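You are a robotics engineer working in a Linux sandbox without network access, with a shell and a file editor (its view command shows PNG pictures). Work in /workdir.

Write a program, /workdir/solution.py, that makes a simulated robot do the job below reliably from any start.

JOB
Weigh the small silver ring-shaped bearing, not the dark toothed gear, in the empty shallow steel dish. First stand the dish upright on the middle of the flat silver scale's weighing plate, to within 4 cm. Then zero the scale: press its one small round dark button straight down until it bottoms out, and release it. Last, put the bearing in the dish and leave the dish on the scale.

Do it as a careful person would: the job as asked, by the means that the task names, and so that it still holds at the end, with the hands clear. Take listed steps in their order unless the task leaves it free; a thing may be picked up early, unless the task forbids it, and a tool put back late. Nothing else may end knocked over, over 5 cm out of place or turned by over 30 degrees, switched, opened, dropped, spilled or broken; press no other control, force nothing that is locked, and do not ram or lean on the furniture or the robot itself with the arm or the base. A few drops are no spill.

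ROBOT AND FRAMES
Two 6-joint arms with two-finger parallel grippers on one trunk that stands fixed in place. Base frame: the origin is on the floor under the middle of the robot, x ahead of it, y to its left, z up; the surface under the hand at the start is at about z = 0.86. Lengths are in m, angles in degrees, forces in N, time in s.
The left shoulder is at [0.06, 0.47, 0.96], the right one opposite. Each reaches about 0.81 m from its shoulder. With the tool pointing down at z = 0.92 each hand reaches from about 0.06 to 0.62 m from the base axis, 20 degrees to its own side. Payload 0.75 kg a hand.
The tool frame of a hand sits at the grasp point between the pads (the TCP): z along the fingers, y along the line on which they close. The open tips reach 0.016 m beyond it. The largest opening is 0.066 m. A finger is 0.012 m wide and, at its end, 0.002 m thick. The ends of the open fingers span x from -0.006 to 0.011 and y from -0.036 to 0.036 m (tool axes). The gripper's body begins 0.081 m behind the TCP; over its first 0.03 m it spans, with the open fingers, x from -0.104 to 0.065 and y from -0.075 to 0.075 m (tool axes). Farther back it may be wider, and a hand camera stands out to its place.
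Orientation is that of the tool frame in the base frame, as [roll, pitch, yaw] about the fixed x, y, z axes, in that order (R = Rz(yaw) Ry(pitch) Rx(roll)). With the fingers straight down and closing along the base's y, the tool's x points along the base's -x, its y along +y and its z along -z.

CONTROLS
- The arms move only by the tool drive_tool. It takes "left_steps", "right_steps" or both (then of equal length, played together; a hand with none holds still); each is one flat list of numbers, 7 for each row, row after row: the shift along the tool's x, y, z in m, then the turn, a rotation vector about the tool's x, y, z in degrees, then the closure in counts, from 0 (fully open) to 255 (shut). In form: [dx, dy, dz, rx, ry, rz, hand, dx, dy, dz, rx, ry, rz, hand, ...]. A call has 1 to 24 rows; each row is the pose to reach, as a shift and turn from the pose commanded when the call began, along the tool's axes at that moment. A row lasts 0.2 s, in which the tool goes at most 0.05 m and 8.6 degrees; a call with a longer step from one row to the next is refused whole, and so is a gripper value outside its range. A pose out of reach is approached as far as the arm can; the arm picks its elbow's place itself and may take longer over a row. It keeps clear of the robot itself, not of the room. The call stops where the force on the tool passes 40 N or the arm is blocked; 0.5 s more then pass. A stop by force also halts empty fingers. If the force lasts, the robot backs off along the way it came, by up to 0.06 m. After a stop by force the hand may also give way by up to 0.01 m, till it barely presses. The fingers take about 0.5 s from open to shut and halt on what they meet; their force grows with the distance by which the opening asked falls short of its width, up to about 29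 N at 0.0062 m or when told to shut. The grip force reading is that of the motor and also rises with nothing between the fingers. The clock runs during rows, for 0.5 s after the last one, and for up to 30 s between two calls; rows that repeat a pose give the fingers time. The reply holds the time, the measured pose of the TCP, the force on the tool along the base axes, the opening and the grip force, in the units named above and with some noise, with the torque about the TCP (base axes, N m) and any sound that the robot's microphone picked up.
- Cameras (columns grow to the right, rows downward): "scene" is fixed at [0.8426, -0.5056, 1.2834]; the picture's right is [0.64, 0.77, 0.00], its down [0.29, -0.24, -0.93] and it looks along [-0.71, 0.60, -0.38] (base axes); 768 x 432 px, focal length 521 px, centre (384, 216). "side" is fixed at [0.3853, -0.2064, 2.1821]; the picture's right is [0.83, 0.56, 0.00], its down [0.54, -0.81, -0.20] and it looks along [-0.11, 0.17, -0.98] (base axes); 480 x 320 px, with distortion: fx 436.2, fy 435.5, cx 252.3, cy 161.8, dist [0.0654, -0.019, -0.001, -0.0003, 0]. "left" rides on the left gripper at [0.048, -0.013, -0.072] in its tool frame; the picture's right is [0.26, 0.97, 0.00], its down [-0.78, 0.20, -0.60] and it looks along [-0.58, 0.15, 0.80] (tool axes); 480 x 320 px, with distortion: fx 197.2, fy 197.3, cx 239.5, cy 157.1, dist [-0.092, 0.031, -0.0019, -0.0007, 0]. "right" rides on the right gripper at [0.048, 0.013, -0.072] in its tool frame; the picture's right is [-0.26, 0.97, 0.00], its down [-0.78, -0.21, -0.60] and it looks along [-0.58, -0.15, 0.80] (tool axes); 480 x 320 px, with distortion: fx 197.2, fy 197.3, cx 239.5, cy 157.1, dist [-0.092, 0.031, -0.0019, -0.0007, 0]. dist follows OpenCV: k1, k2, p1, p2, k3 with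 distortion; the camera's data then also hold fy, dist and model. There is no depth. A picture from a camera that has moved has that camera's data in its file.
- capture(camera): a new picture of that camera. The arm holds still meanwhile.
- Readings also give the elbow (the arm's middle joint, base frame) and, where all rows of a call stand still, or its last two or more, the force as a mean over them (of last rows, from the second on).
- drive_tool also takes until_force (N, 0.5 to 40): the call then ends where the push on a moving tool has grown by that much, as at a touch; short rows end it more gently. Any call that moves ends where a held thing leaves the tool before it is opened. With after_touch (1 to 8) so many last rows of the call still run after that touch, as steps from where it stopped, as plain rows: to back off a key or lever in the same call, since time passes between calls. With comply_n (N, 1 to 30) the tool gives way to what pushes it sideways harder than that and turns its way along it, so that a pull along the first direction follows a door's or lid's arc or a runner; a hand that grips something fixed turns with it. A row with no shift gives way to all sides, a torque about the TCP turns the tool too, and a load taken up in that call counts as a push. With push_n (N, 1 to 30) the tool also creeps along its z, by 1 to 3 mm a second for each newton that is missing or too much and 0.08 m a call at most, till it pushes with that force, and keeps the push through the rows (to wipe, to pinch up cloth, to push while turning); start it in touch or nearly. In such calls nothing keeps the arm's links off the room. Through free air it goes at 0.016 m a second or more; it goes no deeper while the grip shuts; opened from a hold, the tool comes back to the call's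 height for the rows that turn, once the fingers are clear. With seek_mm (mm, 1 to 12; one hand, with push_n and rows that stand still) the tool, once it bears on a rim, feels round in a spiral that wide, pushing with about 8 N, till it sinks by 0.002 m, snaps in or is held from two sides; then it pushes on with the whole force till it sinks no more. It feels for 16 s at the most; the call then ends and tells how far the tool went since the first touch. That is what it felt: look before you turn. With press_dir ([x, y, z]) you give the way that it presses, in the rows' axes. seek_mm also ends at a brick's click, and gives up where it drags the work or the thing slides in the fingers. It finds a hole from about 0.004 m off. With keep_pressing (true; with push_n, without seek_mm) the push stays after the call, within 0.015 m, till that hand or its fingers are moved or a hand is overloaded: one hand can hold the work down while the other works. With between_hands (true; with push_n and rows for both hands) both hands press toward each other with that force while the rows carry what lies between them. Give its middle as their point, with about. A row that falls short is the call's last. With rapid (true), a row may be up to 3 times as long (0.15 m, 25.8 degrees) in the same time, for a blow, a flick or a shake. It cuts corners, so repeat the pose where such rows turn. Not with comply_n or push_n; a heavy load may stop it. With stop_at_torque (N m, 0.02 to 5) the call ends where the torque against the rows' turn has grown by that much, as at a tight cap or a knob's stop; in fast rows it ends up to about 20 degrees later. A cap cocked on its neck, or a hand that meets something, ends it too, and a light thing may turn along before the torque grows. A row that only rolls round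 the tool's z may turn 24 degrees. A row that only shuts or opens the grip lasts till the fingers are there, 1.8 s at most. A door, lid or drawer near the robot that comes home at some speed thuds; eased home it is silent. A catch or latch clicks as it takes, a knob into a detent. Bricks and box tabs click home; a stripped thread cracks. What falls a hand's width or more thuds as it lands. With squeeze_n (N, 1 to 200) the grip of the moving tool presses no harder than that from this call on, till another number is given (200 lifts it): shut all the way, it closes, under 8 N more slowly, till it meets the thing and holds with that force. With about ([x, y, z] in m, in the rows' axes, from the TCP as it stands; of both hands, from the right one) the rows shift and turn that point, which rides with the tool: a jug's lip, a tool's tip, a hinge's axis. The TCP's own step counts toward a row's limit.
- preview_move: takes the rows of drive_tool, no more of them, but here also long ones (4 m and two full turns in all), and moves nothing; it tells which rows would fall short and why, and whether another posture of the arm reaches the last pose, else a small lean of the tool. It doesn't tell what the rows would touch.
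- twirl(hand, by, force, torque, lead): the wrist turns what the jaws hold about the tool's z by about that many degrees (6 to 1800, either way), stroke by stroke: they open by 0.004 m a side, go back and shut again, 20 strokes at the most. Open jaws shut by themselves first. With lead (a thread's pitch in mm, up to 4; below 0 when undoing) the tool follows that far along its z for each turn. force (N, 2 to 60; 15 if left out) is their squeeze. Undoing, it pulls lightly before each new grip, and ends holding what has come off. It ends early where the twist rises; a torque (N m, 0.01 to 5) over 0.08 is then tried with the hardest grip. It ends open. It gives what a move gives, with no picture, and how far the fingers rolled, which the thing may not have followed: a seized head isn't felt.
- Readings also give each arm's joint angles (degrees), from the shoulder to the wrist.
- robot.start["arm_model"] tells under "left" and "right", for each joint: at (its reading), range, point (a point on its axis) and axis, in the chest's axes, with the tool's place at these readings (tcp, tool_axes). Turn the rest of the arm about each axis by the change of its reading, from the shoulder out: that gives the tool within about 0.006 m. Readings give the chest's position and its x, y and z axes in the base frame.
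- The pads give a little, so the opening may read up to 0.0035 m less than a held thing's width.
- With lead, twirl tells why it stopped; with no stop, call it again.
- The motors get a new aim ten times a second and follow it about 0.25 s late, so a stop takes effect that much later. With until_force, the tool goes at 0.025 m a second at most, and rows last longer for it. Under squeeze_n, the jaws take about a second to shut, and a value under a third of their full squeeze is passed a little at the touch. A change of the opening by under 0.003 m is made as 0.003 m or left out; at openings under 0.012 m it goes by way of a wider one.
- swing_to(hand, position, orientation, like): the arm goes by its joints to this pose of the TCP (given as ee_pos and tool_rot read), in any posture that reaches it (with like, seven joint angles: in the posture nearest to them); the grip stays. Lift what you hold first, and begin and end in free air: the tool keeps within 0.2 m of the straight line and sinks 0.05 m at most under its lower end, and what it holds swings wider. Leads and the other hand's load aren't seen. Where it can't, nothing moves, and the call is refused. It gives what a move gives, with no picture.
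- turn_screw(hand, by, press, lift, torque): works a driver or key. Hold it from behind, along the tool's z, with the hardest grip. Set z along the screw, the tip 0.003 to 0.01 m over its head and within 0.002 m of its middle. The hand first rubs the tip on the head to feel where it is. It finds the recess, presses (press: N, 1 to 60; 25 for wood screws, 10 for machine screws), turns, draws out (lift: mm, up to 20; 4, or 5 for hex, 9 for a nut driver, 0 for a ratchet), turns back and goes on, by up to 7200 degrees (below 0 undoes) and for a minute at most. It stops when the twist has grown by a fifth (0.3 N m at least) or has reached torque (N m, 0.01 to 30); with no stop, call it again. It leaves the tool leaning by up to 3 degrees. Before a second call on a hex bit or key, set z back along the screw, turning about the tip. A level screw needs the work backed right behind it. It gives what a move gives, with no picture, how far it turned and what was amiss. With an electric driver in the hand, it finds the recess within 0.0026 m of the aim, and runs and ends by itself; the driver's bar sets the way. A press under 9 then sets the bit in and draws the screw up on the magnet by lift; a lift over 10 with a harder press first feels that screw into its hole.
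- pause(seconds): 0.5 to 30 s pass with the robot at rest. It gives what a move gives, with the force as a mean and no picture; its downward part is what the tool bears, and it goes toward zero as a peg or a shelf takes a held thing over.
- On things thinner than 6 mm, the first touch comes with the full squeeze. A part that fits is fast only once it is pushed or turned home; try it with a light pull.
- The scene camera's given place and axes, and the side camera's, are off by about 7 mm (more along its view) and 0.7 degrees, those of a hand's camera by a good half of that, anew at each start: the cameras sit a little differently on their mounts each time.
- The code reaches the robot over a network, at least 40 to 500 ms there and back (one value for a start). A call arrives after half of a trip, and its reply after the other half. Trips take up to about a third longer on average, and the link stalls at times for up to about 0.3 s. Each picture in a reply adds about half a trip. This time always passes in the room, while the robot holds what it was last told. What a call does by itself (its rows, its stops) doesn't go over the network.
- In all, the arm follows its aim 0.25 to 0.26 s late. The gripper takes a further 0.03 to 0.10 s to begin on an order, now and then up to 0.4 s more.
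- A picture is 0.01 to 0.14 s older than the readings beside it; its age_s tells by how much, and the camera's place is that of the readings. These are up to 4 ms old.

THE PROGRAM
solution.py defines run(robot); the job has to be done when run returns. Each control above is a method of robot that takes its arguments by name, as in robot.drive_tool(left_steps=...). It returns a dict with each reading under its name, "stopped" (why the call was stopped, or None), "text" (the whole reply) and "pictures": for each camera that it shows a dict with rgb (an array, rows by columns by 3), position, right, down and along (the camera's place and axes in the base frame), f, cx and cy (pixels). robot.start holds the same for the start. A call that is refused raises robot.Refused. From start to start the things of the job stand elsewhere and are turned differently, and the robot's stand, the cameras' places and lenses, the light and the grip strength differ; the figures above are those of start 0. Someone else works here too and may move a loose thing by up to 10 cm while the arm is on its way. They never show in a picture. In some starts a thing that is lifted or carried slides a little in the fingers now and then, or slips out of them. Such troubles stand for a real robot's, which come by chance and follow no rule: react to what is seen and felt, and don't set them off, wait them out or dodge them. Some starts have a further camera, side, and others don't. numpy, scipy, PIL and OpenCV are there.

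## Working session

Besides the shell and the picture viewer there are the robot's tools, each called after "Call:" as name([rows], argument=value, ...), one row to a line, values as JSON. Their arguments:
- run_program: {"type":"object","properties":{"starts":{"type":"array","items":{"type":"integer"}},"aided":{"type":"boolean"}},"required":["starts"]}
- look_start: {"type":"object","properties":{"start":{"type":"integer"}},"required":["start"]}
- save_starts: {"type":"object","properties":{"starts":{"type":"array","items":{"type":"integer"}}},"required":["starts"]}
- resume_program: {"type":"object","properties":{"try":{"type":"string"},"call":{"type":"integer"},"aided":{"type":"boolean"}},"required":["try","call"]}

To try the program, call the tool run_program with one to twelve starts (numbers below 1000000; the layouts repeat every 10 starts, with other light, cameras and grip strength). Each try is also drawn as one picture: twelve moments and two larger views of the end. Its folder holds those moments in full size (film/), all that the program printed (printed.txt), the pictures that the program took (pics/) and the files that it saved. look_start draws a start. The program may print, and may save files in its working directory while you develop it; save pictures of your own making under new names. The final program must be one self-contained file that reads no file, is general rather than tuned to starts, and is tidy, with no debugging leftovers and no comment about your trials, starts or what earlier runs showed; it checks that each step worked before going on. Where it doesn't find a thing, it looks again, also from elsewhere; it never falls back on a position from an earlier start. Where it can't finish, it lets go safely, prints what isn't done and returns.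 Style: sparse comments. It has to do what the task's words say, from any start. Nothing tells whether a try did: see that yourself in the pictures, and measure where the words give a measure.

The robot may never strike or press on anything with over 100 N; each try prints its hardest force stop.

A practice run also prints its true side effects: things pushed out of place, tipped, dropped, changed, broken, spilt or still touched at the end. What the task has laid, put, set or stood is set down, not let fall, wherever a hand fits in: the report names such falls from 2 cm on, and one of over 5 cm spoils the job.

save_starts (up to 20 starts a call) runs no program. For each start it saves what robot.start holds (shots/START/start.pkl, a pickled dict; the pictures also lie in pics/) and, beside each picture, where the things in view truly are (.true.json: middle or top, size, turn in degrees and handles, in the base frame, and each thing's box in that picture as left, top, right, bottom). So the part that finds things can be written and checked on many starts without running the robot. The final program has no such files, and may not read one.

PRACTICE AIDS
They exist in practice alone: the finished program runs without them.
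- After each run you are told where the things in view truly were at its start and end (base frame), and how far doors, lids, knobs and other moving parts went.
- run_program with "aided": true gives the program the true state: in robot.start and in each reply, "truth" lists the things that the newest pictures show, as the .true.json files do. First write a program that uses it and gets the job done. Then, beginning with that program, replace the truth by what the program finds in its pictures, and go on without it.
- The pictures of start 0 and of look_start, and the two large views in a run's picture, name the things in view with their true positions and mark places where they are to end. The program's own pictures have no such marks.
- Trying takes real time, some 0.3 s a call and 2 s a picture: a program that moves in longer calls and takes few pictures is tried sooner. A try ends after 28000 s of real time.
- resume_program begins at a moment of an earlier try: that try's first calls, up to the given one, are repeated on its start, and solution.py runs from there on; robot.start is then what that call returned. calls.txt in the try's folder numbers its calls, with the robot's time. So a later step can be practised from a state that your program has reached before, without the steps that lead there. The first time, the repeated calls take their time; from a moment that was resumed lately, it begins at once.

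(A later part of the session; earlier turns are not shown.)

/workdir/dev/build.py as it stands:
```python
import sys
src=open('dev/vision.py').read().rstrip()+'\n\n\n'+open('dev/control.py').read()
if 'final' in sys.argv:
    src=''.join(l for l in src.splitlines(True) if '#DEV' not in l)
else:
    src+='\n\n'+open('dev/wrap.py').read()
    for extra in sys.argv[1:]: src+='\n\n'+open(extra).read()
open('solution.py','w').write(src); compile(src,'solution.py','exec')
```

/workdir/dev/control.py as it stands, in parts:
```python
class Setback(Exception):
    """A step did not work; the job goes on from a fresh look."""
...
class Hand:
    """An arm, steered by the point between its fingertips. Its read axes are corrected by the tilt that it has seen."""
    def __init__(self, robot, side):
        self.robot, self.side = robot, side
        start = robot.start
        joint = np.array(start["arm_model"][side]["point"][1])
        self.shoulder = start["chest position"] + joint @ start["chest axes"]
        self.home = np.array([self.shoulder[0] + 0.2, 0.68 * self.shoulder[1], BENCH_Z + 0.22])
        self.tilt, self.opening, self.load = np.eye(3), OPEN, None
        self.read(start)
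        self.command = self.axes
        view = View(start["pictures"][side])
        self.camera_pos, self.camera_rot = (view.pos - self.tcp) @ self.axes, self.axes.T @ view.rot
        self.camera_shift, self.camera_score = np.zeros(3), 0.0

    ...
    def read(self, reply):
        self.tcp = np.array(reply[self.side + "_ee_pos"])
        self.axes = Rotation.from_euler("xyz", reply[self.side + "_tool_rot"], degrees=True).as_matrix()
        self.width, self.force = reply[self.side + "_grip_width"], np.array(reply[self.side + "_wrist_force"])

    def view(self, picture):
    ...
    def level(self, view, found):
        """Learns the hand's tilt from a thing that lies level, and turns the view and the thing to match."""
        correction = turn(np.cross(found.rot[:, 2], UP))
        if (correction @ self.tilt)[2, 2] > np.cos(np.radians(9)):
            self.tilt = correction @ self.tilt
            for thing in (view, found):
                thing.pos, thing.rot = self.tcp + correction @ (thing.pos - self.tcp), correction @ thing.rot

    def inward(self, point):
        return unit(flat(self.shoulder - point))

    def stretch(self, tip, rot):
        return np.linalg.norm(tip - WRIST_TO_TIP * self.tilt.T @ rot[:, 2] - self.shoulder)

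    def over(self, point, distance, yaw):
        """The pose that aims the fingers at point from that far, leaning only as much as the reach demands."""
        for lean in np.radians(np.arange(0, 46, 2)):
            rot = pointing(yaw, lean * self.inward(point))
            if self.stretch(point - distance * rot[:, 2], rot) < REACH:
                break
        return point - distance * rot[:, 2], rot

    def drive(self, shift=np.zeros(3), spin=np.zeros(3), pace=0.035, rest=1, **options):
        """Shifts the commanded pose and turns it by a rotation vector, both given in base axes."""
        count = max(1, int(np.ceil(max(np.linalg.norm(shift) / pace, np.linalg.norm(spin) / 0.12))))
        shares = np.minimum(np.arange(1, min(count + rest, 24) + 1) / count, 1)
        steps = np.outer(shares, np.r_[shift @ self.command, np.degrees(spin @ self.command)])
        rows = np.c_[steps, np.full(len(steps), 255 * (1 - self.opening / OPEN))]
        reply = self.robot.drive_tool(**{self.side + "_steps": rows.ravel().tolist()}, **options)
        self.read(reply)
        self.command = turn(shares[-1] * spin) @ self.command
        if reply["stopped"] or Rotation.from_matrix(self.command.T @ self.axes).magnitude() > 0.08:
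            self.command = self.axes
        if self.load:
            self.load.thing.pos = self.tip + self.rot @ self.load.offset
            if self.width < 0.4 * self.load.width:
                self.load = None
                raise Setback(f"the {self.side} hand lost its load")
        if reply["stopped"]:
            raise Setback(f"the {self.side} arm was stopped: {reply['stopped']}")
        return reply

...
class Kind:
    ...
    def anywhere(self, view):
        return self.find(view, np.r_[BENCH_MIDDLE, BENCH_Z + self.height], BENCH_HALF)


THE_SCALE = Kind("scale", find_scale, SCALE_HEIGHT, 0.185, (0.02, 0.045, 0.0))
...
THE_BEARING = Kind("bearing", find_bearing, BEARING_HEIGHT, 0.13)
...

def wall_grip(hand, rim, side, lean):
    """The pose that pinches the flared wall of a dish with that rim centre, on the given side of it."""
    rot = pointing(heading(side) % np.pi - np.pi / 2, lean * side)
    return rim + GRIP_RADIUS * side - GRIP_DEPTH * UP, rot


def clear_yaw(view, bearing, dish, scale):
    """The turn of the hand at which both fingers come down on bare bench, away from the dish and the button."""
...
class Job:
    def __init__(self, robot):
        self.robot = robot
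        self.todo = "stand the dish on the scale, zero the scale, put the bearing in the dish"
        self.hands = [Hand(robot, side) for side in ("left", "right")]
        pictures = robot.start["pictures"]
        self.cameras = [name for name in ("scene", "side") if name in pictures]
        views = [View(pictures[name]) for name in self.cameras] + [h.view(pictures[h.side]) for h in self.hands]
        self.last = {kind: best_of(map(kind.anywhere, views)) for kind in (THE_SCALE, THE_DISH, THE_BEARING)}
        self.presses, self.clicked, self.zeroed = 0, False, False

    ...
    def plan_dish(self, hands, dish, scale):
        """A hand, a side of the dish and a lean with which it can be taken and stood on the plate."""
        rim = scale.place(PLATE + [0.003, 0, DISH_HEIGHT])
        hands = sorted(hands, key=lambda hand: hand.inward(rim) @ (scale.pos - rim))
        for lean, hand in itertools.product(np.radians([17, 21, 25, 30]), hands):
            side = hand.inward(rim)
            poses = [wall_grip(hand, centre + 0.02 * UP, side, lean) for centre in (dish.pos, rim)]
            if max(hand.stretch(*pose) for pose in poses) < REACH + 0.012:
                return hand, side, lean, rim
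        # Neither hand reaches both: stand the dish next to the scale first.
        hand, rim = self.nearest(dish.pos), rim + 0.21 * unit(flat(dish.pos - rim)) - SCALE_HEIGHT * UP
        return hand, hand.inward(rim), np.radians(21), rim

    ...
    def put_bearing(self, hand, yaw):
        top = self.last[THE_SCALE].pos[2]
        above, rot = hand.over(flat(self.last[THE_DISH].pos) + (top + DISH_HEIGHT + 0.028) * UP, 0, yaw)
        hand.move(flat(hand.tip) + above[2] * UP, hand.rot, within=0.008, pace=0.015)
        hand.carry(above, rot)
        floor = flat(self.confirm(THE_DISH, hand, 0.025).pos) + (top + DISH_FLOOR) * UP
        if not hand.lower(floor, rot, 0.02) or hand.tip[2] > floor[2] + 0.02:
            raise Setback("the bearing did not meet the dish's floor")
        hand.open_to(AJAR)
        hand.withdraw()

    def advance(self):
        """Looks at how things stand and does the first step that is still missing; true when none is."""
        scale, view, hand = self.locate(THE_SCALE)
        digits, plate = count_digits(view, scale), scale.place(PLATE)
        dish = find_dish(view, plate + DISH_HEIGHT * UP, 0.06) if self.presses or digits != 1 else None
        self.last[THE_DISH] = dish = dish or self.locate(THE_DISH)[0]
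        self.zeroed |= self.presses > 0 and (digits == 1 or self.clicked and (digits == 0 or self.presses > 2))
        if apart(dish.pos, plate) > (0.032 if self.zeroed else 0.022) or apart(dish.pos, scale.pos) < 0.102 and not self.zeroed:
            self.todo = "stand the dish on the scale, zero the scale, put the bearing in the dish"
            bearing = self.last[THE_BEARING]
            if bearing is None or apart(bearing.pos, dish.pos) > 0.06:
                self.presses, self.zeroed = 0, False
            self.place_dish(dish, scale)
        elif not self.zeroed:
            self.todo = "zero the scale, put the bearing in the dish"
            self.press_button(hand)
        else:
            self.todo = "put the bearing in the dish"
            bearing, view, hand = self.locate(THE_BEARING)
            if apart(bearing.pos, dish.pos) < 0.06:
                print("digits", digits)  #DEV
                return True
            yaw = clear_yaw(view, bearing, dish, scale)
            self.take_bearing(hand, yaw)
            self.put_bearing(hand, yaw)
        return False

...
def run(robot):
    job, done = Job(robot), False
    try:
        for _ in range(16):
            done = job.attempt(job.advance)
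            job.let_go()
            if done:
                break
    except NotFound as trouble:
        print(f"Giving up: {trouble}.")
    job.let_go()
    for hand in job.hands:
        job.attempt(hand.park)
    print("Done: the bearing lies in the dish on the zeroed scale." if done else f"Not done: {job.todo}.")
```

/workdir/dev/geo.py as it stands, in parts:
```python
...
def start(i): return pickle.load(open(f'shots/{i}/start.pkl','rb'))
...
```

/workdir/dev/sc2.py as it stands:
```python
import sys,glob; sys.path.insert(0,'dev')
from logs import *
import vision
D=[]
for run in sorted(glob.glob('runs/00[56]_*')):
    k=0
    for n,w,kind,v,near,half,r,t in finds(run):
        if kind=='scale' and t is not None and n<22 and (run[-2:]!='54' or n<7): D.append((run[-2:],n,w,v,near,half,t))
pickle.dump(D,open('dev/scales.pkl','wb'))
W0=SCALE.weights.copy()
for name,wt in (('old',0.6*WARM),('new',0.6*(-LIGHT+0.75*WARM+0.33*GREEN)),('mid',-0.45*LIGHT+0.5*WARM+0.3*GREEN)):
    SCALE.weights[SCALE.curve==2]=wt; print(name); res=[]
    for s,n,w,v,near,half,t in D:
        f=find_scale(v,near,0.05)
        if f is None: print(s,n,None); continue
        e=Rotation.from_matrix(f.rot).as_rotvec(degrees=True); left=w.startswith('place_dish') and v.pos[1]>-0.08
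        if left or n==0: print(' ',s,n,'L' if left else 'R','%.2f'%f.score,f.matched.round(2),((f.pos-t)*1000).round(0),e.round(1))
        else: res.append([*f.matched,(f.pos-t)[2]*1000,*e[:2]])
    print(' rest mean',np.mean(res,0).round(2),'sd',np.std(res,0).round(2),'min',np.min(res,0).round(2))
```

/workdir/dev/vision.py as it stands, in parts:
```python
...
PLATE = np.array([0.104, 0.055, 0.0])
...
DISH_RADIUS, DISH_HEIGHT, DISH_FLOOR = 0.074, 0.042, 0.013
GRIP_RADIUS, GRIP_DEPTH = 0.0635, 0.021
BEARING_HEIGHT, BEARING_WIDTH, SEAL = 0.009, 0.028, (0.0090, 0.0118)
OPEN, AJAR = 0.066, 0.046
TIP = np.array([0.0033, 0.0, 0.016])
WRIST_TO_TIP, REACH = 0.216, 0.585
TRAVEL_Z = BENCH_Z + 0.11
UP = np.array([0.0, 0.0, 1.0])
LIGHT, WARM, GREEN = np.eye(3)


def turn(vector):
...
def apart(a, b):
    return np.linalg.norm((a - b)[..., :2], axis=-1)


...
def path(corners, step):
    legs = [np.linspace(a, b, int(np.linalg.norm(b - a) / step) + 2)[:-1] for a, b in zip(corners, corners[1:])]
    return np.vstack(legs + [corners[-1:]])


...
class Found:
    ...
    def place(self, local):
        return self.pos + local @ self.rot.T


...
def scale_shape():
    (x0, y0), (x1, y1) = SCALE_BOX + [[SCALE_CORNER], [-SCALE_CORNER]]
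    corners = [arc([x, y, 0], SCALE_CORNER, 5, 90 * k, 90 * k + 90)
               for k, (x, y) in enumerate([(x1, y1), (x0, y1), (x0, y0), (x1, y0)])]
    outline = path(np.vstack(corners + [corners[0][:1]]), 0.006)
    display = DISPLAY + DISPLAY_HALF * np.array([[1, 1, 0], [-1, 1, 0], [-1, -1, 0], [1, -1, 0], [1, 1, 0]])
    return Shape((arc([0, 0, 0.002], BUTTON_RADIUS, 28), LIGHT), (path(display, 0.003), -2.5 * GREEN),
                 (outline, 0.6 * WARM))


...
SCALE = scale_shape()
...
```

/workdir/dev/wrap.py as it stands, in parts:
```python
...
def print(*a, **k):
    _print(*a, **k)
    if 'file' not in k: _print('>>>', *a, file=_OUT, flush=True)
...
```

```bash
cd /workdir; cat > dev/sc3.py <<'E'
import sys; sys.path.insert(0,'dev')
import pickle, json, glob, numpy as np
exec(open('dev/vision.py').read()); exec(open('dev/control.py').read())
np.set_printoptions(precision=2,suppress=True,linewidth=220)
from multiprocessing import Pool
cv2.setNumThreads(1)
class R: pass
def one(s):
    r=R(); r.start=pickle.load(open(f'shots/{s}/start.pkl','rb'))
    T={x['name']:x for x in json.load(open(glob.glob(f'shots/{s}/pics/*scene.true.json')[0]))['things']}
    t=np.array(T['parts scale tare button']['centre'])-0.001*UP
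    line='%2d'%s
    for side in ('left','right'):
        for name,wt in (('old',0.6*WARM),('mid',-0.45*LIGHT+0.5*WARM+0.3*GREEN),('half',-0.25*LIGHT+0.55*WARM+0.15*GREEN)):
            SCALE.weights[SCALE.curve==2]=wt
            h=Hand(r,side); v=h.view(r.start['pictures'][side]); f=THE_SCALE.anywhere(v)
            if f is None: line+=' | %-34s'%'--'; continue
            e=Rotation.from_matrix(f.rot).as_rotvec(degrees=True); h.level(v,f)
            line+=' | %.2f (%4.1f %4.1f) [%3.0f %3.0f %3.0f]    '%(f.score,*e[:2],*(1000*(f.pos-t)))
    return line
if __name__=='__main__':
    for l in Pool(4).map(one,range(20)): print(l)
E
time python dev/sc3.py; python dev/sc2.py
```

```text
 0 | 0.90 (-0.0  0.3) [  6  -1  -0]     | 0.93 (-0.0  0.9) [  8  -1  -1]     | 0.95 (-0.1  0.7) [  8  -1  -1]     | 1.00 (-0.3  1.5) [  1  -4  -0]     | 1.00 (-0.3  1.1) [ -0  -4  -1]     | 1.00 (-0.3  1.3) [ -0  -4  -1]    
 1 | --                                 | --                                 | --                                 | 0.90 (-0.3  1.9) [  2  -6  -5]     | 0.90 ( 0.2  1.8) [  2  -7  -5]     | 0.90 ( 0.0  1.7) [  2  -7  -6]    
 2 | --                                 | --                                 | --                                 | --                                 | --                                 | --                                
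 3 | 0.66 (-0.5  4.7) [  5  22   9]     | 0.97 ( 2.6  0.6) [ -5  -2  -1]     | 0.97 ( 2.3  0.7) [ -4  -1  -2]     | 0.93 (-0.4 -0.7) [  4   3  -3]     | 0.93 (-0.7 -0.9) [  3   4   0]     | 0.93 (-0.6 -0.9) [  3   3  -2]    
 4 | 0.98 (-2.6  0.5) [ -5 -11   2]     | 0.98 (-2.6  1.1) [ -3 -10   2]     | 0.98 (-2.7  1.0) [ -3 -10   2]     | 0.97 ( 1.5  3.2) [  3  -4  -1]     | 0.97 ( 1.3  3.4) [  4  -3   1]     | 0.97 ( 1.4  3.3) [  4  -3   0]    
 5 | 0.64 ( 0.5  1.0) [ 34  29  -3]     | 0.98 ( 4.7 -3.3) [ 23  -0  -5]     | 0.98 ( 4.7 -3.4) [ 23  -0  -6]     | --                                 | --                                 | --                                
 6 | 0.98 ( 1.5 -0.3) [ -5  -3  -2]     | 0.98 ( 1.7  0.2) [ -2  -3  -0]     | 0.98 ( 1.5  0.1) [ -3  -3  -1]     | 1.00 (-1.3  3.0) [  5  -6  -1]     | 0.97 (-1.7  2.6) [  3  -5  -1]     | 1.00 (-1.4  2.6) [  3  -6  -2]    
 7 | --                                 | --                                 | --                                 | 0.98 ( 0.5  0.9) [  1   1  -1]     | 0.98 ( 0.7  1.4) [  3  -0   0]     | 0.98 ( 0.4  1.1) [  2   1  -0]    
 8 | --                                 | --                                 | --                                 | 0.97 ( 0.7 -0.0) [  1   3  -2]     | 0.97 ( 1.2 -0.6) [ -0   2  -3]     | 0.97 ( 0.9 -0.3) [  1   3  -2]    
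 9 | 0.97 (-0.7 -2.1) [ -8 -10  -2]     | 0.98 (-0.8 -0.6) [ -2  -9  -1]     | 0.98 (-1.1 -0.5) [ -2  -9  -2]     | 1.00 (-1.4 -2.3) [  4   3  -4]     | 0.98 (-1.6 -2.1) [  4   4  -2]     | 0.98 (-1.5 -2.3) [  4   4  -4]    
10 | 0.98 (-0.2  0.6) [  8  -1   0]     | 0.98 (-0.2  1.0) [  9  -2  -0]     | 0.98 (-0.3  0.9) [  9  -1  -1]     | 0.88 (-0.0  1.7) [  3  -3  -3]     | 0.86 (-0.1  2.1) [  4  -2  -1]     | 0.83 ( 0.0  1.6) [  2  -3  -3]    
11 | --                                 | --                                 | --                                 | 0.97 (-0.9  2.5) [  5  -3  -3]     | 0.98 (-0.5  1.6) [  3  -5  -4]     | 0.98 (-0.7  2.1) [  4  -4  -4]    
12 | --                                 | --                                 | --                                 | 0.78 ( 0.6  1.5) [ -2  -6  -5]     | 0.78 ( 1.5  1.8) [ -1  -9  -5]     | 0.78 ( 0.5  1.7) [ -1  -6  -4]    
13 | 0.64 (-0.4  4.5) [  2  22  11]     | 0.98 ( 2.0  0.8) [ -5  -2  -2]     | 1.00 ( 1.8  0.9) [ -4  -1  -3]     | 0.93 (-0.9 -1.2) [  4   2  -2]     | 0.95 (-1.7 -0.4) [  6   4   3]     | 0.90 (-1.3 -1.1) [  4   3  -0]    
14 | 0.97 (-2.9  0.2) [ -7 -10  -1]     | 0.97 (-2.9  1.3) [ -3  -9   1]     | 0.97 (-3.3  1.4) [ -3  -8  -1]     | 0.95 ( 3.3 -1.4) [-21 -16  -8]     | 0.95 ( 1.1  3.1) [ -5  -7  -3]     | 0.95 ( 1.1  3.4) [ -3  -7  -2]    
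15 | 0.64 ( 1.5 -0.2) [ 33  22   4]     | 1.00 ( 4.5 -3.4) [ 24  -2  -5]     | 1.00 ( 4.4 -3.4) [ 24  -2  -5]     | --                                 | --                                 | --                                
16 | --                                 | --                                 | --                                 | 1.00 (-1.5  2.2) [  4  -6  -3]     | 1.00 (-1.0  1.9) [  3  -7  -3]     | 1.00 (-1.2  1.9) [  3  -7  -4]    
17 | --                                 | --                                 | --                                 | 0.96 ( 0.2  1.0) [  1  -1  -2]     | 0.98 ( 0.2  1.3) [  3  -1  -1]     | 0.98 ( 0.3  0.9) [  1  -1  -2]    
18 | 0.84 (-0.8 -0.6) [ 11  -7  -9]     | 0.84 (-1.0 -0.3) [ 13  -7 -10]     | 0.84 (-0.9 -0.4) [ 12  -7  -9]     | 0.97 ( 0.8 -0.4) [  2   4  -2]     | 0.97 ( 1.2 -1.0) [ -0   3  -3]     | 0.97 ( 1.0 -0.7) [  1   4  -2]    
19 | 0.98 (-1.4 -1.5) [ -4 -10  -1]     | 0.98 (-1.6 -0.9) [ -1 -10  -3]     | 0.98 (-1.6 -1.1) [ -2 -10  -3]     | 0.98 (-1.6 -1.7) [  5   4  -3]     | 0.93 (-1.7 -2.2) [  3   5  -3]     | 0.97 (-1.6 -2.0) [  4   4  -4]    
old
  t5 0 R 0.98 [1.   0.98 0.98] [ 16. -22.  -2.] [-4.3 -1.9 -0.1]
  t5 2 L 0.79 [1.   0.79 0.82] [16. 14. -4.] [ 2.1 -0.4  2.6]
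  25 0 R 0.97 [1.   0.97 0.99] [ 15. -27.  -1.] [-5.5 -1.3 -0.4]
  25 2 L 0.74 [1.   0.74 0.85] [16. 13. -4.] [ 1.7 -0.2  2.8]
  32 0 R 0.98 [1.   0.98 0.99] [-4. -5. -2.] [0.3 2.5 1.6]
  32 2 L 0.59 [1.   0.59 0.74] [-12.  -5.  17.] [ 1.9 -1.6 -2.2]
  43 0 R 1.00 [1. 1. 1.] [ 6.  4. -4.] [ 0.2 -1.5 -0.2]
  43 2 L 0.86 [1.   0.86 0.73] [ 0. 11. -3.] [ 6.4 -3.  -1.4]
  43 8 L 0.64 [1.   0.64 0.73] [-12.  -6.  12.] [ 0.2  0.8 -1.7]
  54 0 R 0.98 [1.   0.98 0.99] [-14.   6.  -3.] [ 2.1  3.2 -3.7]
  54 2 L 0.72 [1.   0.72 0.76] [ -9. -12.  17.] [ 0.8 -0.8  0.4]
  54 6 L 0.57 [1.   0.57 0.61] [-12. -14.  21.] [-1.1 -0.7 -0.1]
  66 0 R 0.97 [1.   0.97 0.99] [ -3. -11.  -2.] [-1.2  1.9  1.2]
  66 2 L 0.98 [1.   0.98 0.97] [ 3.  4. -3.] [ 0.5 -0.3 -1.9]
  78 0 R 0.98 [1.   0.98 1.  ] [ 2.  7. -4.] [ 1.  -0.8 -1.6]
  78 2 L 0.78 [1.   0.78 0.89] [ 1. -3.  6.] [-1.9  2.2  1.7]
 rest mean [ 1.    0.93  0.76 -3.98  0.04 -0.2 ] sd [0.   0.08 0.07 1.28 0.34 0.36] min [ 1.    0.74  0.61 -6.57 -0.7  -1.32]
new
  t5 0 R 0.98 [1.   0.98 0.97] [ 17. -23.  -4.] [-4.1 -2.3  0.2]
  t5 2 L 0.95 [1.   0.95 0.97] [ 19.  11. -13.] [ 3.4 -2.6  3.3]
  25 0 R 0.98 [1.   0.98 0.98] [ 15. -27.  -3.] [-5.2 -1.9 -0.1]
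  25 2 L 0.98 [1.   0.98 0.96] [ 19.   9. -13.] [ 3.3 -2.6  3.6]
  32 0 R 0.98 [1.   0.98 0.97] [-4. -5. -3.] [0.6 2.2 1.8]
  32 2 L 0.98 [1.   0.98 0.98] [-10. -11.   8.] [-1.9  0.3 -2.4]
  43 0 R 1.00 [1.   1.   0.95] [ 6.  4. -5.] [ 0.4 -1.5  0. ]
  43 2 L 0.98 [1.   0.98 1.  ] [ 2.  9. -9.] [ 2.  -0.4 -2.2]
  43 8 L 0.92 [0.92 0.98 1.  ] [ -9. -11.   4.] [-4.   2.7 -2.2]
  54 0 R 0.98 [1.   0.98 0.99] [-13.   6.  -5.] [ 2.5  2.7 -3.4]
  54 2 L 0.97 [1.   0.97 0.99] [ -7. -16.  11.] [-3.4  1.3 -0.2]
  54 6 L 0.83 [1.   0.97 0.62] [-10. -19.  13.] [-3.7  2.4 -0.3]
  66 0 R 0.97 [1.   0.97 0.97] [ -2. -11.  -4.] [-1.1  1.3  1.4]
  66 2 L 1.00 [1.   1.   0.97] [ 4.  4. -5.] [ 0.6 -1.2 -1.8]
  78 0 R 0.98 [1.   0.98 0.96] [ 2.  8. -5.] [ 0.9 -0.9 -1.3]
  78 2 L 0.98 [1.   0.98 0.97] [ 3. -8. -3.] [-0.4 -0.1  2.3]
 rest mean [ 1.    0.95  0.71 -4.83  0.59 -0.31] sd [0.   0.06 0.07 1.8  0.5  1.05] min [ 1.    0.79  0.59 -7.69 -0.27 -2.44]
mid
  t5 0 R 0.98 [1.   0.98 0.98] [ 17. -23.  -4.] [-4.1 -2.2  0.1]
  t5 2 L 0.95 [1.   0.95 0.98] [ 19.  11. -13.] [ 3.3 -2.5  3.3]
  25 0 R 0.98 [1.   0.98 0.98] [ 15. -27.  -3.] [-5.3 -1.9 -0.2]
  25 2 L 0.98 [1.   0.98 0.97] [ 19.  10. -13.] [ 3.1 -2.5  3.6]
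  32 0 R 0.98 [1.   0.98 0.98] [-4. -5. -3.] [0.5 2.2 1.8]
  32 2 L 0.98 [1.   0.98 0.98] [-10. -11.   8.] [-2.   0.4 -2.4]
  43 0 R 1.00 [1.   1.   0.99] [ 6.  4. -5.] [ 0.4 -1.6  0. ]
  43 2 L 0.98 [1.   0.98 1.  ] [ 1.  9. -9.] [ 1.9 -0.3 -2.2]
  43 8 L 0.92 [0.92 0.98 1.  ] [-10. -11.   4.] [-4.1  2.8 -2.2]
  54 0 R 0.98 [1.   0.98 0.98] [-13.   6.  -4.] [ 2.4  2.8 -3.5]
  54 2 L 0.97 [1.   0.97 1.  ] [ -7. -16.  11.] [-3.5  1.4 -0.2]
  54 6 L 0.83 [1.   0.97 0.62] [-10. -19.  13.] [-3.7  2.5 -0.3]
  66 0 R 0.97 [1.   0.97 0.98] [ -2. -11.  -4.] [-1.1  1.4  1.4]
  66 2 L 1.00 [1.   1.   0.98] [ 4.  4. -5.] [ 0.5 -1.  -1.8]
  78 0 R 0.98 [1.   0.98 0.98] [ 2.  8. -5.] [ 0.9 -0.9 -1.4]
  78 2 L 0.98 [1.   0.98 0.98] [ 3. -8. -2.] [-0.6 -0.   2.3]
 rest mean [ 1.    0.94  0.72 -4.77  0.43 -0.29] sd [0.   0.07 0.07 1.64 0.52 0.72] min [ 1.    0.79  0.6  -7.45 -0.44 -1.43]
real	0m27.311s
user	0m48.649s
sys	0m1.742s
```

```bash
cd /workdir; cp dev/control.py dev/control_v1.py; cp dev/vision.py dev/vision_v1.py; python - <<'E'
import re
v=open('dev/vision.py').read()
v=v.replace("(outline, 0.6 * WARM))","(outline, 0.55 * WARM - 0.25 * LIGHT + 0.15 * GREEN))")
v=v.replace("WRIST_TO_TIP, REACH = 0.216, 0.585","WRIST_TO_TIP, REACH = 0.216, 0.56")
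v=v.replace("LIGHT, WARM, GREEN = np.eye(3)\n",'LIGHT, WARM, GREEN = np.eye(3)\nSTEPS = ("stand the dish on the scale", "zero the scale", "put the bearing in the dish")\n')
open('dev/vision.py','w').write(v)
c=open('dev/control.py').read()
def rep(a,b):
    global c
    assert c.count(a)==1,(c.count(a),a)
    c=c.replace(a,b)
rep("self.tilt, self.opening, self.load = np.eye(3), OPEN, None","self.tilt, self.reach, self.opening, self.load = np.eye(3), REACH, OPEN, None")
rep("if (correction @ self.tilt)[2, 2] > np.cos(np.radians(9)):","if found.score > 0.75 and (correction @ self.tilt)[2, 2] > np.cos(np.radians(9)):")
rep("rot[:, 2], rot) < REACH:","rot[:, 2], rot) < self.reach:")
rep('''            raise Setback(f"the {self.side} arm was stopped: {reply['stopped']}")''',
'''            # Near full stretch the joints' friction alone can read as a large force.
            self.reach -= 0.012 * (self.stretch(self.tip, self.rot) > self.reach - 0.02)
            raise Setback(f"the {self.side} arm was stopped")''')
rep('''        self.todo = "stand the dish on the scale, zero the scale, put the bearing in the dish"
        self.hands =''','''        self.hands =''')
rep("self.presses, self.clicked, self.zeroed = 0, False, False","self.step, self.presses, self.clicked, self.zeroed, self.filled = 0, 0, False, False, False")
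rep('''        rim = scale.place(PLATE + [0.003, 0, DISH_HEIGHT])
        hands = sorted(hands, key=lambda hand: hand.inward(rim) @ (scale.pos - rim))
        for lean, hand in itertools.product(np.radians([17, 21, 25, 30]), hands):
            side = hand.inward(rim)
            poses = [wall_grip(hand, centre + 0.02 * UP, side, lean) for centre in (dish.pos, rim)]
            if max(hand.stretch(*pose) for pose in poses) < REACH + 0.012:
''','''        rim = scale.place(PLATE + [0.004, 0.002, DISH_HEIGHT])
        hands = sorted(hands, key=lambda hand: apart(hand.shoulder, rim))
        for lean, hand in itertools.product(WALL_FLARE + np.radians([0, 2, 4, 6, 8, 10]), hands):
            side = hand.inward(rim)
            poses = [wall_grip(centre + 0.02 * UP, side, lean) for centre in (dish.pos, rim)]
            if max(hand.stretch(*pose) for pose in poses) < hand.reach + 0.003:
''')
rep("return hand, hand.inward(rim), np.radians(21), rim","return hand, hand.inward(rim), WALL_FLARE, rim")
c=c.replace("wall_grip(hand, ","wall_grip(")
rep('''            raise Setback("the bearing did not meet the dish's floor")
''','''            raise Setback("the bearing did not meet the dish's floor")
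        self.filled = True
''')
rep("(top + DISH_HEIGHT + 0.028)","(top + DISH_HEIGHT + 0.022)")
rep('''        if apart(dish.pos, plate) > (0.032 if self.zeroed else 0.022) or apart(dish.pos, scale.pos) < 0.102 and not self.zeroed:
            self.todo = "stand the dish on the scale, zero the scale, put the bearing in the dish"
            bearing = self.last[THE_BEARING]
            if bearing is None or apart(bearing.pos, dish.pos) > 0.06:
''','''        off_plate = apart(dish.pos, plate) > (0.032 if self.zeroed else 0.022)
        if off_plate or not self.zeroed and apart(dish.pos, scale.pos) < DISH_RADIUS + 0.028:
            self.step = 0
            if not self.filled:
''')
rep('self.todo = "zero the scale, put the bearing in the dish"','self.step = 1')
rep('self.todo = "put the bearing in the dish"','self.step = 2')
rep('''            yaw = clear_yaw(''','''            self.filled, yaw = False, clear_yaw(''')
rep('''f"Not done: {job.todo}.")''','''f"Not done: {', '.join(STEPS[job.step:])}.")''')
open('dev/control.py','w').write(c)
v=open('dev/vision.py').read()
v=v.replace("GRIP_RADIUS, GRIP_DEPTH = 0.0635, 0.021","GRIP_RADIUS, GRIP_DEPTH, WALL_FLARE = 0.0635, 0.021, np.radians(21)")
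open('dev/vision.py','w').write(v)
E
python dev/build.py
```

```text
(no output)
```

Call:
run_program(starts=[54,102,113,127,130,141,159,165,176,188], aided=true)

```text
start 54: the program ran to its end; ended at 156 s after 107 calls; force stops 0; side effects: none; picture: runs/007_start54/film.png
truly, at the start (base frame, m): steel parts dish middle [0.356, 0.148, 0.881], turned -140.0 degrees; parts scale pan top [0.438, -0.1, 0.878], turned -90.0 degrees; parts scale tare button middle [0.334, -0.155, 0.879], slid to -0.0 (shut 0.0, open 0.002); flanged bearing middle [0.3, -0.287, 0.864], turned 57.0 degrees; parts scale middle [0.42, -0.1, 0.869], turned -90.0 degrees; spur gear middle [0.49, -0.28, 0.866], turned -90.0 degrees; cap screw middle [0.587, -0.388, 0.864], turned -152.0 degrees; cap screw middle [0.614, -0.365, 0.864], turned -97.0 degrees
truly, at the end (base frame, m): steel parts dish middle [0.441, -0.099, 0.899], turned -144.0 degrees; parts scale pan top [0.438, -0.1, 0.878], turned -90.0 degrees; parts scale tare button middle [0.334, -0.155, 0.879], slid to -0.0 (shut 0.0, open 0.002); flanged bearing middle [0.444, -0.099, 0.896], turned 57.0 degrees; spur gear middle [0.49, -0.28, 0.866], turned -90.0 degrees; parts scale middle [0.42, -0.1, 0.869], turned -90.0 degrees; cap screw middle [0.587, -0.388, 0.864], turned -152.0 degrees; cap screw middle [0.614, -0.365, 0.864], turned -97.0 degrees; cap screw middle [0.62, -0.437, 0.864], turned -42.0 degrees
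truly, parts that move: parts scale tare button slides from 0 (shut) to 2 (open) mm: -0 at the start, -0 to 2 on the way, -0 at the end; gear drawer slides from 0 (shut) to 400 (open) mm: 0 at the start, 0 to 0 on the way, 0 at the end; wheel drawer slides from 0 (shut) to 400 (open) mm: 0 at the start, 0 to 0 on the way, 0 at the end
digits 2
Done: the bearing lies in the dish on the zeroed scale.

start 102: the program ran to its end; ended at 164 s after 119 calls; force stops 0; side effects: none; picture: runs/007_start102/film.png
truly, at the start (base frame, m): steel parts dish middle [0.433, 0.147, 0.881], turned 141.0 degrees; parts scale pan top [0.388, -0.15, 0.878], turned -90.0 degrees; parts scale tare button middle [0.284, -0.205, 0.879], slid to -0.0 (shut 0.0, open 0.002); flanged bearing middle [0.279, -0.324, 0.864], turned 166.0 degrees; parts scale middle [0.37, -0.15, 0.869], turned -90.0 degrees; spur gear middle [0.44, -0.33, 0.866], turned -90.0 degrees; cap screw middle [0.537, -0.438, 0.864], turned -152.0 degrees; cap screw middle [0.564, -0.415, 0.864], turned -97.0 degrees; gear drawer middle [0.455, -0.11, 0.71], slid to 0.0 (shut 0.0, open 0.4)
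truly, at the end (base frame, m): steel parts dish middle [0.399, -0.152, 0.899], turned 133.0 degrees; parts scale pan top [0.388, -0.15, 0.878], turned -90.0 degrees; parts scale tare button middle [0.284, -0.205, 0.879], slid to -0.0 (shut 0.0, open 0.002); flanged bearing middle [0.401, -0.154, 0.896], turned 165.0 degrees; spur gear middle [0.44, -0.33, 0.866], turned -90.0 degrees; parts scale middle [0.37, -0.15, 0.869], turned -90.0 degrees; cap screw middle [0.537, -0.438, 0.864], turned -152.0 degrees; cap screw middle [0.564, -0.415, 0.864], turned -97.0 degrees; cap screw middle [0.57, -0.487, 0.864], turned -42.0 degrees
truly, parts that move: parts scale tare button slides from 0 (shut) to 2 (open) mm: -0 at the start, -0 to 2 on the way, -0 at the end; gear drawer slides from 0 (shut) to 400 (open) mm: 0 at the start, 0 to 0 on the way, 0 at the end; wheel drawer slides from 0 (shut) to 400 (open) mm: 0 at the start, 0 to 0 on the way, 0 at the end
Setback: the dish is not where it was.
digits 2
Done: the bearing lies in the dish on the zeroed scale.

start 113: the program ran to its end; ended at 143 s after 109 calls; force stops 0; side effects: none; picture: runs/007_start113/film.png
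truly, at the start (base frame, m): steel parts dish middle [0.417, 0.089, 0.881], turned -8.0 degrees; parts scale pan top [0.438, -0.1, 0.878], turned -90.0 degrees; parts scale tare button middle [0.334, -0.155, 0.879], slid to -0.0 (shut 0.0, open 0.002); flanged bearing middle [0.361, -0.277, 0.864], turned 32.0 degrees; parts scale middle [0.42, -0.1, 0.869], turned -90.0 degrees; spur gear middle [0.49, -0.28, 0.866], turned -90.0 degrees; cap screw middle [0.587, -0.388, 0.864], turned -152.0 degrees; cap screw middle [0.614, -0.365, 0.864], turned -97.0 degrees; cap screw middle [0.62, -0.437, 0.864], turned -42.0 degrees; rubber test mat middle [0.705, -0.103, 0.861], turned -90.0 degrees; gear drawer middle [0.505, -0.06, 0.71], slid to 0.0 (shut 0.0, open 0.4)
truly, at the end (base frame, m): steel parts dish middle [0.447, -0.099, 0.899], turned -8.0 degrees; parts scale pan top [0.438, -0.1, 0.878], turned -90.0 degrees; parts scale tare button middle [0.334, -0.155, 0.879], slid to -0.0 (shut 0.0, open 0.002); flanged bearing middle [0.442, -0.1, 0.896], turned 23.0 degrees; spur gear middle [0.49, -0.28, 0.866], turned -90.0 degrees; parts scale middle [0.42, -0.1, 0.869], turned -90.0 degrees; cap screw middle [0.587, -0.388, 0.864], turned -152.0 degrees; cap screw middle [0.614, -0.365, 0.864], turned -97.0 degrees; cap screw middle [0.62, -0.437, 0.864], turned -42.0 degrees
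truly, parts that move: parts scale tare button slides from 0 (shut) to 2 (open) mm: -0 at the start, -0 to 2 on the way, -0 at the end; gear drawer slides from 0 (shut) to 400 (open) mm: 0 at the start, 0 to 0 on the way, 0 at the end
digits 2
Done: the bearing lies in the dish on the zeroed scale.

start 127: the program ran to its end; ended at 164 s after 105 calls; force stops 0; side effects: none; picture: runs/007_start127/film.png
truly, at the start (base frame, m): steel parts dish middle [0.331, 0.186, 0.881], turned 6.0 degrees; parts scale pan top [0.388, -0.1, 0.878], turned -90.0 degrees; parts scale tare button middle [0.284, -0.155, 0.879], slid to -0.0 (shut 0.0, open 0.002); flanged bearing middle [0.362, -0.31, 0.864], turned 87.0 degrees; parts scale middle [0.37, -0.1, 0.869], turned -90.0 degrees; spur gear middle [0.44, -0.28, 0.866], turned -90.0 degrees; cap screw middle [0.537, -0.388, 0.864], turned -152.0 degrees; cap screw middle [0.564, -0.365, 0.864], turned -97.0 degrees; spur gear middle [0.37, -0.22, 0.695], turned -58.0 degrees; gear drawer middle [0.455, -0.06, 0.71], slid to 0.0 (shut 0.0, open 0.4); cap screw middle [0.57, -0.437, 0.864], turned -42.0 degrees
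truly, at the end (base frame, m): steel parts dish middle [0.399, -0.104, 0.899], turned 8.0 degrees; parts scale pan top [0.388, -0.1, 0.878], turned -90.0 degrees; parts scale tare button middle [0.284, -0.155, 0.879], slid to -0.0 (shut 0.0, open 0.002); flanged bearing middle [0.396, -0.105, 0.896], turned 87.0 degrees; spur gear middle [0.44, -0.28, 0.866], turned -90.0 degrees; parts scale middle [0.37, -0.1, 0.869], turned -90.0 degrees; cap screw middle [0.537, -0.388, 0.864], turned -152.0 degrees; cap screw middle [0.564, -0.365, 0.864], turned -97.0 degrees; cap screw middle [0.57, -0.437, 0.864], turned -42.0 degrees; spur gear middle [0.37, -0.22, 0.695], turned -58.0 degrees
truly, parts that move: parts scale tare button slides from 0 (shut) to 2 (open) mm: -0 at the start, -0 to 2 on the way, -0 at the end; gear drawer slides from 0 (shut) to 400 (open) mm: 0 at the start, 0 to 0 on the way, 0 at the end
digits 2
Done: the bearing lies in the dish on the zeroed scale.

start 130: the program ran to its end; ended at 157 s after 106 calls; force stops 0; side effects: none; picture: runs/007_start130/film.png
truly, at the start (base frame, m): steel parts dish middle [0.391, 0.199, 0.881], turned -58.0 degrees; parts scale pan top [0.388, -0.1, 0.878], turned -90.0 degrees; parts scale tare button middle [0.284, -0.155, 0.879], slid to -0.0 (shut 0.0, open 0.002); flanged bearing middle [0.384, -0.257, 0.864], turned -32.0 degrees; parts scale middle [0.37, -0.1, 0.869], turned -90.0 degrees; spur gear middle [0.44, -0.28, 0.866], turned -90.0 degrees; cap screw middle [0.537, -0.388, 0.864], turned -152.0 degrees; cap screw middle [0.564, -0.365, 0.864], turned -97.0 degrees; rubber test mat middle [0.655, -0.103, 0.861], turned -90.0 degrees; gear drawer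 middle [0.455, -0.06, 0.71], slid to 0.0 (shut 0.0, open 0.4); cap screw middle [0.57, -0.437, 0.864], turned -42.0 degrees
truly, at the end (base frame, m): steel parts dish middle [0.398, -0.099, 0.899], turned -58.0 degrees; parts scale pan top [0.388, -0.1, 0.878], turned -90.0 degrees; parts scale tare button middle [0.284, -0.155, 0.879], slid to -0.0 (shut 0.0, open 0.002); flanged bearing middle [0.393, -0.101, 0.896], turned -29.0 degrees; spur gear middle [0.44, -0.28, 0.866], turned -90.0 degrees; parts scale middle [0.37, -0.1, 0.869], turned -90.0 degrees; cap screw middle [0.537, -0.388, 0.864], turned -152.0 degrees; cap screw middle [0.564, -0.365, 0.864], turned -97.0 degrees; cap screw middle [0.57, -0.437, 0.864], turned -42.0 degrees
truly, parts that move: parts scale tare button slides from 0 (shut) to 2 (open) mm: -0 at the start, -0 to 2 on the way, -0 at the end; gear drawer slides from 0 (shut) to 400 (open) mm: 0 at the start, 0 to 0 on the way, 0 at the end
digits 2
Done: the bearing lies in the dish on the zeroed scale.

start 141: the program ran to its end; ended at 139 s after 103 calls; force stops 0; side effects: none; picture: runs/007_start141/film.png
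truly, at the start (base frame, m): steel parts dish middle [0.326, 0.229, 0.881], turned -70.0 degrees; parts scale pan top [0.388, -0.1, 0.878], turned -90.0 degrees; parts scale tare button middle [0.284, -0.155, 0.879], slid to -0.0 (shut 0.0, open 0.002); flanged bearing middle [0.267, -0.356, 0.864], turned 180.0 degrees; parts scale middle [0.37, -0.1, 0.869], turned -90.0 degrees; spur gear middle [0.44, -0.28, 0.866], turned -90.0 degrees; gear drawer middle [0.455, -0.06, 0.71], slid to 0.0 (shut 0.0, open 0.4)
truly, at the end (base frame, m): steel parts dish middle [0.389, -0.104, 0.899], turned -72.0 degrees; parts scale pan top [0.388, -0.1, 0.878], turned -90.0 degrees; parts scale tare button middle [0.284, -0.155, 0.879], slid to -0.0 (shut 0.0, open 0.002); flanged bearing middle [0.391, -0.103, 0.896], turned 179.0 degrees; spur gear middle [0.44, -0.28, 0.866], turned -90.0 degrees; parts scale middle [0.37, -0.1, 0.869], turned -90.0 degrees; cap screw middle [0.537, -0.388, 0.864], turned -152.0 degrees; cap screw middle [0.564, -0.365, 0.864], turned -97.0 degrees; cap screw middle [0.57, -0.437, 0.864], turned -42.0 degrees
truly, parts that move: parts scale tare button slides from 0 (shut) to 2 (open) mm: -0 at the start, -0 to 2 on the way, -0 at the end; gear drawer slides from 0 (shut) to 400 (open) mm: 0 at the start, 0 to 0 on the way, 0 at the end; wheel drawer slides from 0 (shut) to 400 (open) mm: 0 at the start, 0 to 0 on the way, 0 at the end
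digits 2
Done: the bearing lies in the dish on the zeroed scale.

start 159: the program ran to its end; ended at 160 s after 106 calls; force stops 0; side effects: none; picture: runs/007_start159/film.png
truly, at the start (base frame, m): steel parts dish middle [0.444, 0.104, 0.881], turned 168.0 degrees; parts scale pan top [0.438, -0.1, 0.878], turned -90.0 degrees; parts scale tare button middle [0.334, -0.155, 0.879], slid to -0.0 (shut 0.0, open 0.002); flanged bearing middle [0.345, -0.301, 0.864], turned -47.0 degrees; parts scale middle [0.42, -0.1, 0.869], turned -90.0 degrees; spur gear middle [0.49, -0.28, 0.866], turned -90.0 degrees; cap screw middle [0.587, -0.388, 0.864], turned -152.0 degrees; cap screw middle [0.614, -0.365, 0.864], turned -97.0 degrees
truly, at the end (base frame, m): steel parts dish middle [0.44, -0.107, 0.899], turned 163.0 degrees; parts scale pan top [0.438, -0.1, 0.878], turned -90.0 degrees; parts scale tare button middle [0.334, -0.155, 0.879], slid to -0.0 (shut 0.0, open 0.002); flanged bearing middle [0.442, -0.109, 0.896], turned -46.0 degrees; spur gear middle [0.49, -0.28, 0.866], turned -90.0 degrees; parts scale middle [0.42, -0.1, 0.869], turned -90.0 degrees; cap screw middle [0.587, -0.388, 0.864], turned -152.0 degrees; cap screw middle [0.614, -0.365, 0.864], turned -97.0 degrees; cap screw middle [0.62, -0.437, 0.864], turned -42.0 degrees
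truly, parts that move: parts scale tare button slides from 0 (shut) to 2 (open) mm: -0 at the start, -0 to 2 on the way, -0 at the end; gear drawer slides from 0 (shut) to 400 (open) mm: 0 at the start, 0 to 0 on the way, 0 at the end; wheel drawer slides from 0 (shut) to 400 (open) mm: 0 at the start, 0 to 0 on the way, 0 at the end
digits 2
Done: the bearing lies in the dish on the zeroed scale.

start 165: the program ran to its end; ended at 159 s after 103 calls; force stops 0; side effects: none; picture: runs/007_start165/film.png
truly, at the start (base frame, m): steel parts dish middle [0.345, 0.16, 0.881], turned -44.0 degrees; parts scale pan top [0.388, -0.1, 0.878], turned -90.0 degrees; parts scale tare button middle [0.284, -0.155, 0.879], slid to -0.0 (shut 0.0, open 0.002); flanged bearing middle [0.312, -0.294, 0.864], turned -40.0 degrees; parts scale middle [0.37, -0.1, 0.869], turned -90.0 degrees; spur gear middle [0.44, -0.28, 0.866], turned -90.0 degrees; cap screw middle [0.537, -0.388, 0.864], turned -152.0 degrees; cap screw middle [0.564, -0.365, 0.864], turned -97.0 degrees; gear drawer middle [0.455, -0.06, 0.71], slid to 0.0 (shut 0.0, open 0.4)
truly, at the end (base frame, m): steel parts dish middle [0.393, -0.102, 0.899], turned -47.0 degrees; parts scale pan top [0.388, -0.1, 0.878], turned -90.0 degrees; parts scale tare button middle [0.284, -0.155, 0.879], slid to -0.0 (shut 0.0, open 0.002); flanged bearing middle [0.394, -0.102, 0.896], turned -37.0 degrees; spur gear middle [0.44, -0.28, 0.866], turned -90.0 degrees; parts scale middle [0.37, -0.1, 0.869], turned -90.0 degrees; cap screw middle [0.537, -0.388, 0.864], turned -152.0 degrees; cap screw middle [0.564, -0.365, 0.864], turned -97.0 degrees; cap screw middle [0.57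, -0.437, 0.864], turned -42.0 degrees
truly, parts that move: parts scale tare button slides from 0 (shut) to 2 (open) mm: -0 at the start, -0 to 2 on the way, -0 at the end; gear drawer slides from 0 (shut) to 400 (open) mm: 0 at the start, 0 to 0 on the way, 0 at the end; wheel drawer slides from 0 (shut) to 400 (open) mm: 0 at the start, 0 to 0 on the way, 0 at the end
digits 2
Done: the bearing lies in the dish on the zeroed scale.

start 176: the program ran to its end; ended at 147 s after 107 calls; force stops 0; side effects: none; picture: runs/007_start176/film.png
truly, at the start (base frame, m): steel parts dish middle [0.409, 0.25, 0.881], turned -85.0 degrees; parts scale pan top [0.388, -0.05, 0.878], turned -90.0 degrees; parts scale tare button middle [0.284, -0.105, 0.879], slid to -0.0 (shut 0.0, open 0.002); flanged bearing middle [0.25, -0.309, 0.864], turned -38.0 degrees; parts scale middle [0.37, -0.05, 0.869], turned -90.0 degrees; spur gear middle [0.44, -0.23, 0.866], turned -90.0 degrees; cap screw middle [0.537, -0.338, 0.864], turned -152.0 degrees; cap screw middle [0.564, -0.315, 0.864], turned -97.0 degrees; gear drawer middle [0.455, -0.01, 0.71], slid to 0.0 (shut 0.0, open 0.4)
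truly, at the end (base frame, m): steel parts dish middle [0.393, -0.056, 0.899], turned -93.0 degrees; parts scale pan top [0.388, -0.05, 0.878], turned -90.0 degrees; parts scale tare button middle [0.284, -0.105, 0.879], slid to -0.0 (shut 0.0, open 0.002); flanged bearing middle [0.396, -0.058, 0.896], turned -37.0 degrees; spur gear middle [0.44, -0.23, 0.866], turned -90.0 degrees; cap screw middle [0.537, -0.338, 0.864], turned -152.0 degrees; parts scale middle [0.37, -0.05, 0.869], turned -90.0 degrees; cap screw middle [0.564, -0.315, 0.864], turned -97.0 degrees; cap screw middle [0.57, -0.387, 0.864], turned -42.0 degrees
truly, parts that move: parts scale tare button slides from 0 (shut) to 2 (open) mm: -0 at the start, -0 to 2 on the way, -0 at the end; gear drawer slides from 0 (shut) to 400 (open) mm: 0 at the start, 0 to 0 on the way, 0 at the end; wheel drawer slides from 0 (shut) to 400 (open) mm: 0 at the start, 0 to 0 on the way, 0 at the end
digits 2
Done: the bearing lies in the dish on the zeroed scale.

start 188: the program ran to its end; ended at 172 s after 105 calls; force stops 0; side effects: none; picture: runs/007_start188/film.png
truly, at the start (base frame, m): steel parts dish middle [0.347, 0.212, 0.881], turned 8.0 degrees; parts scale pan top [0.388, -0.1, 0.878], turned -90.0 degrees; parts scale tare button middle [0.284, -0.155, 0.879], slid to -0.0 (shut 0.0, open 0.002); flanged bearing middle [0.279, -0.222, 0.864], turned -11.0 degrees; parts scale middle [0.37, -0.1, 0.869], turned -90.0 degrees; spur gear middle [0.44, -0.28, 0.866], turned -90.0 degrees; gear drawer middle [0.455, -0.06, 0.71], slid to 0.0 (shut 0.0, open 0.4); cap screw middle [0.537, -0.388, 0.864], turned -152.0 degrees; cap screw middle [0.564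, -0.365, 0.864], turned -97.0 degrees
truly, at the end (base frame, m): steel parts dish middle [0.391, -0.102, 0.899], turned 4.0 degrees; parts scale pan top [0.388, -0.1, 0.878], turned -90.0 degrees; parts scale tare button middle [0.284, -0.155, 0.879], slid to -0.0 (shut 0.0, open 0.002); flanged bearing middle [0.387, -0.104, 0.896], turned -10.0 degrees; spur gear middle [0.44, -0.28, 0.866], turned -90.0 degrees; parts scale middle [0.37, -0.1, 0.869], turned -90.0 degrees; cap screw middle [0.537, -0.388, 0.864], turned -152.0 degrees; cap screw middle [0.564, -0.365, 0.864], turned -97.0 degrees; cap screw middle [0.57, -0.437, 0.864], turned -42.0 degrees
truly, parts that move: parts scale tare button slides from 0 (shut) to 2 (open) mm: -0 at the start, -0 to 2 on the way, -0 at the end; gear drawer slides from 0 (shut) to 400 (open) mm: 0 at the start, 0 to 0 on the way, 0 at the end
digits 2
Done: the bearing lies in the dish on the zeroed scale.
```

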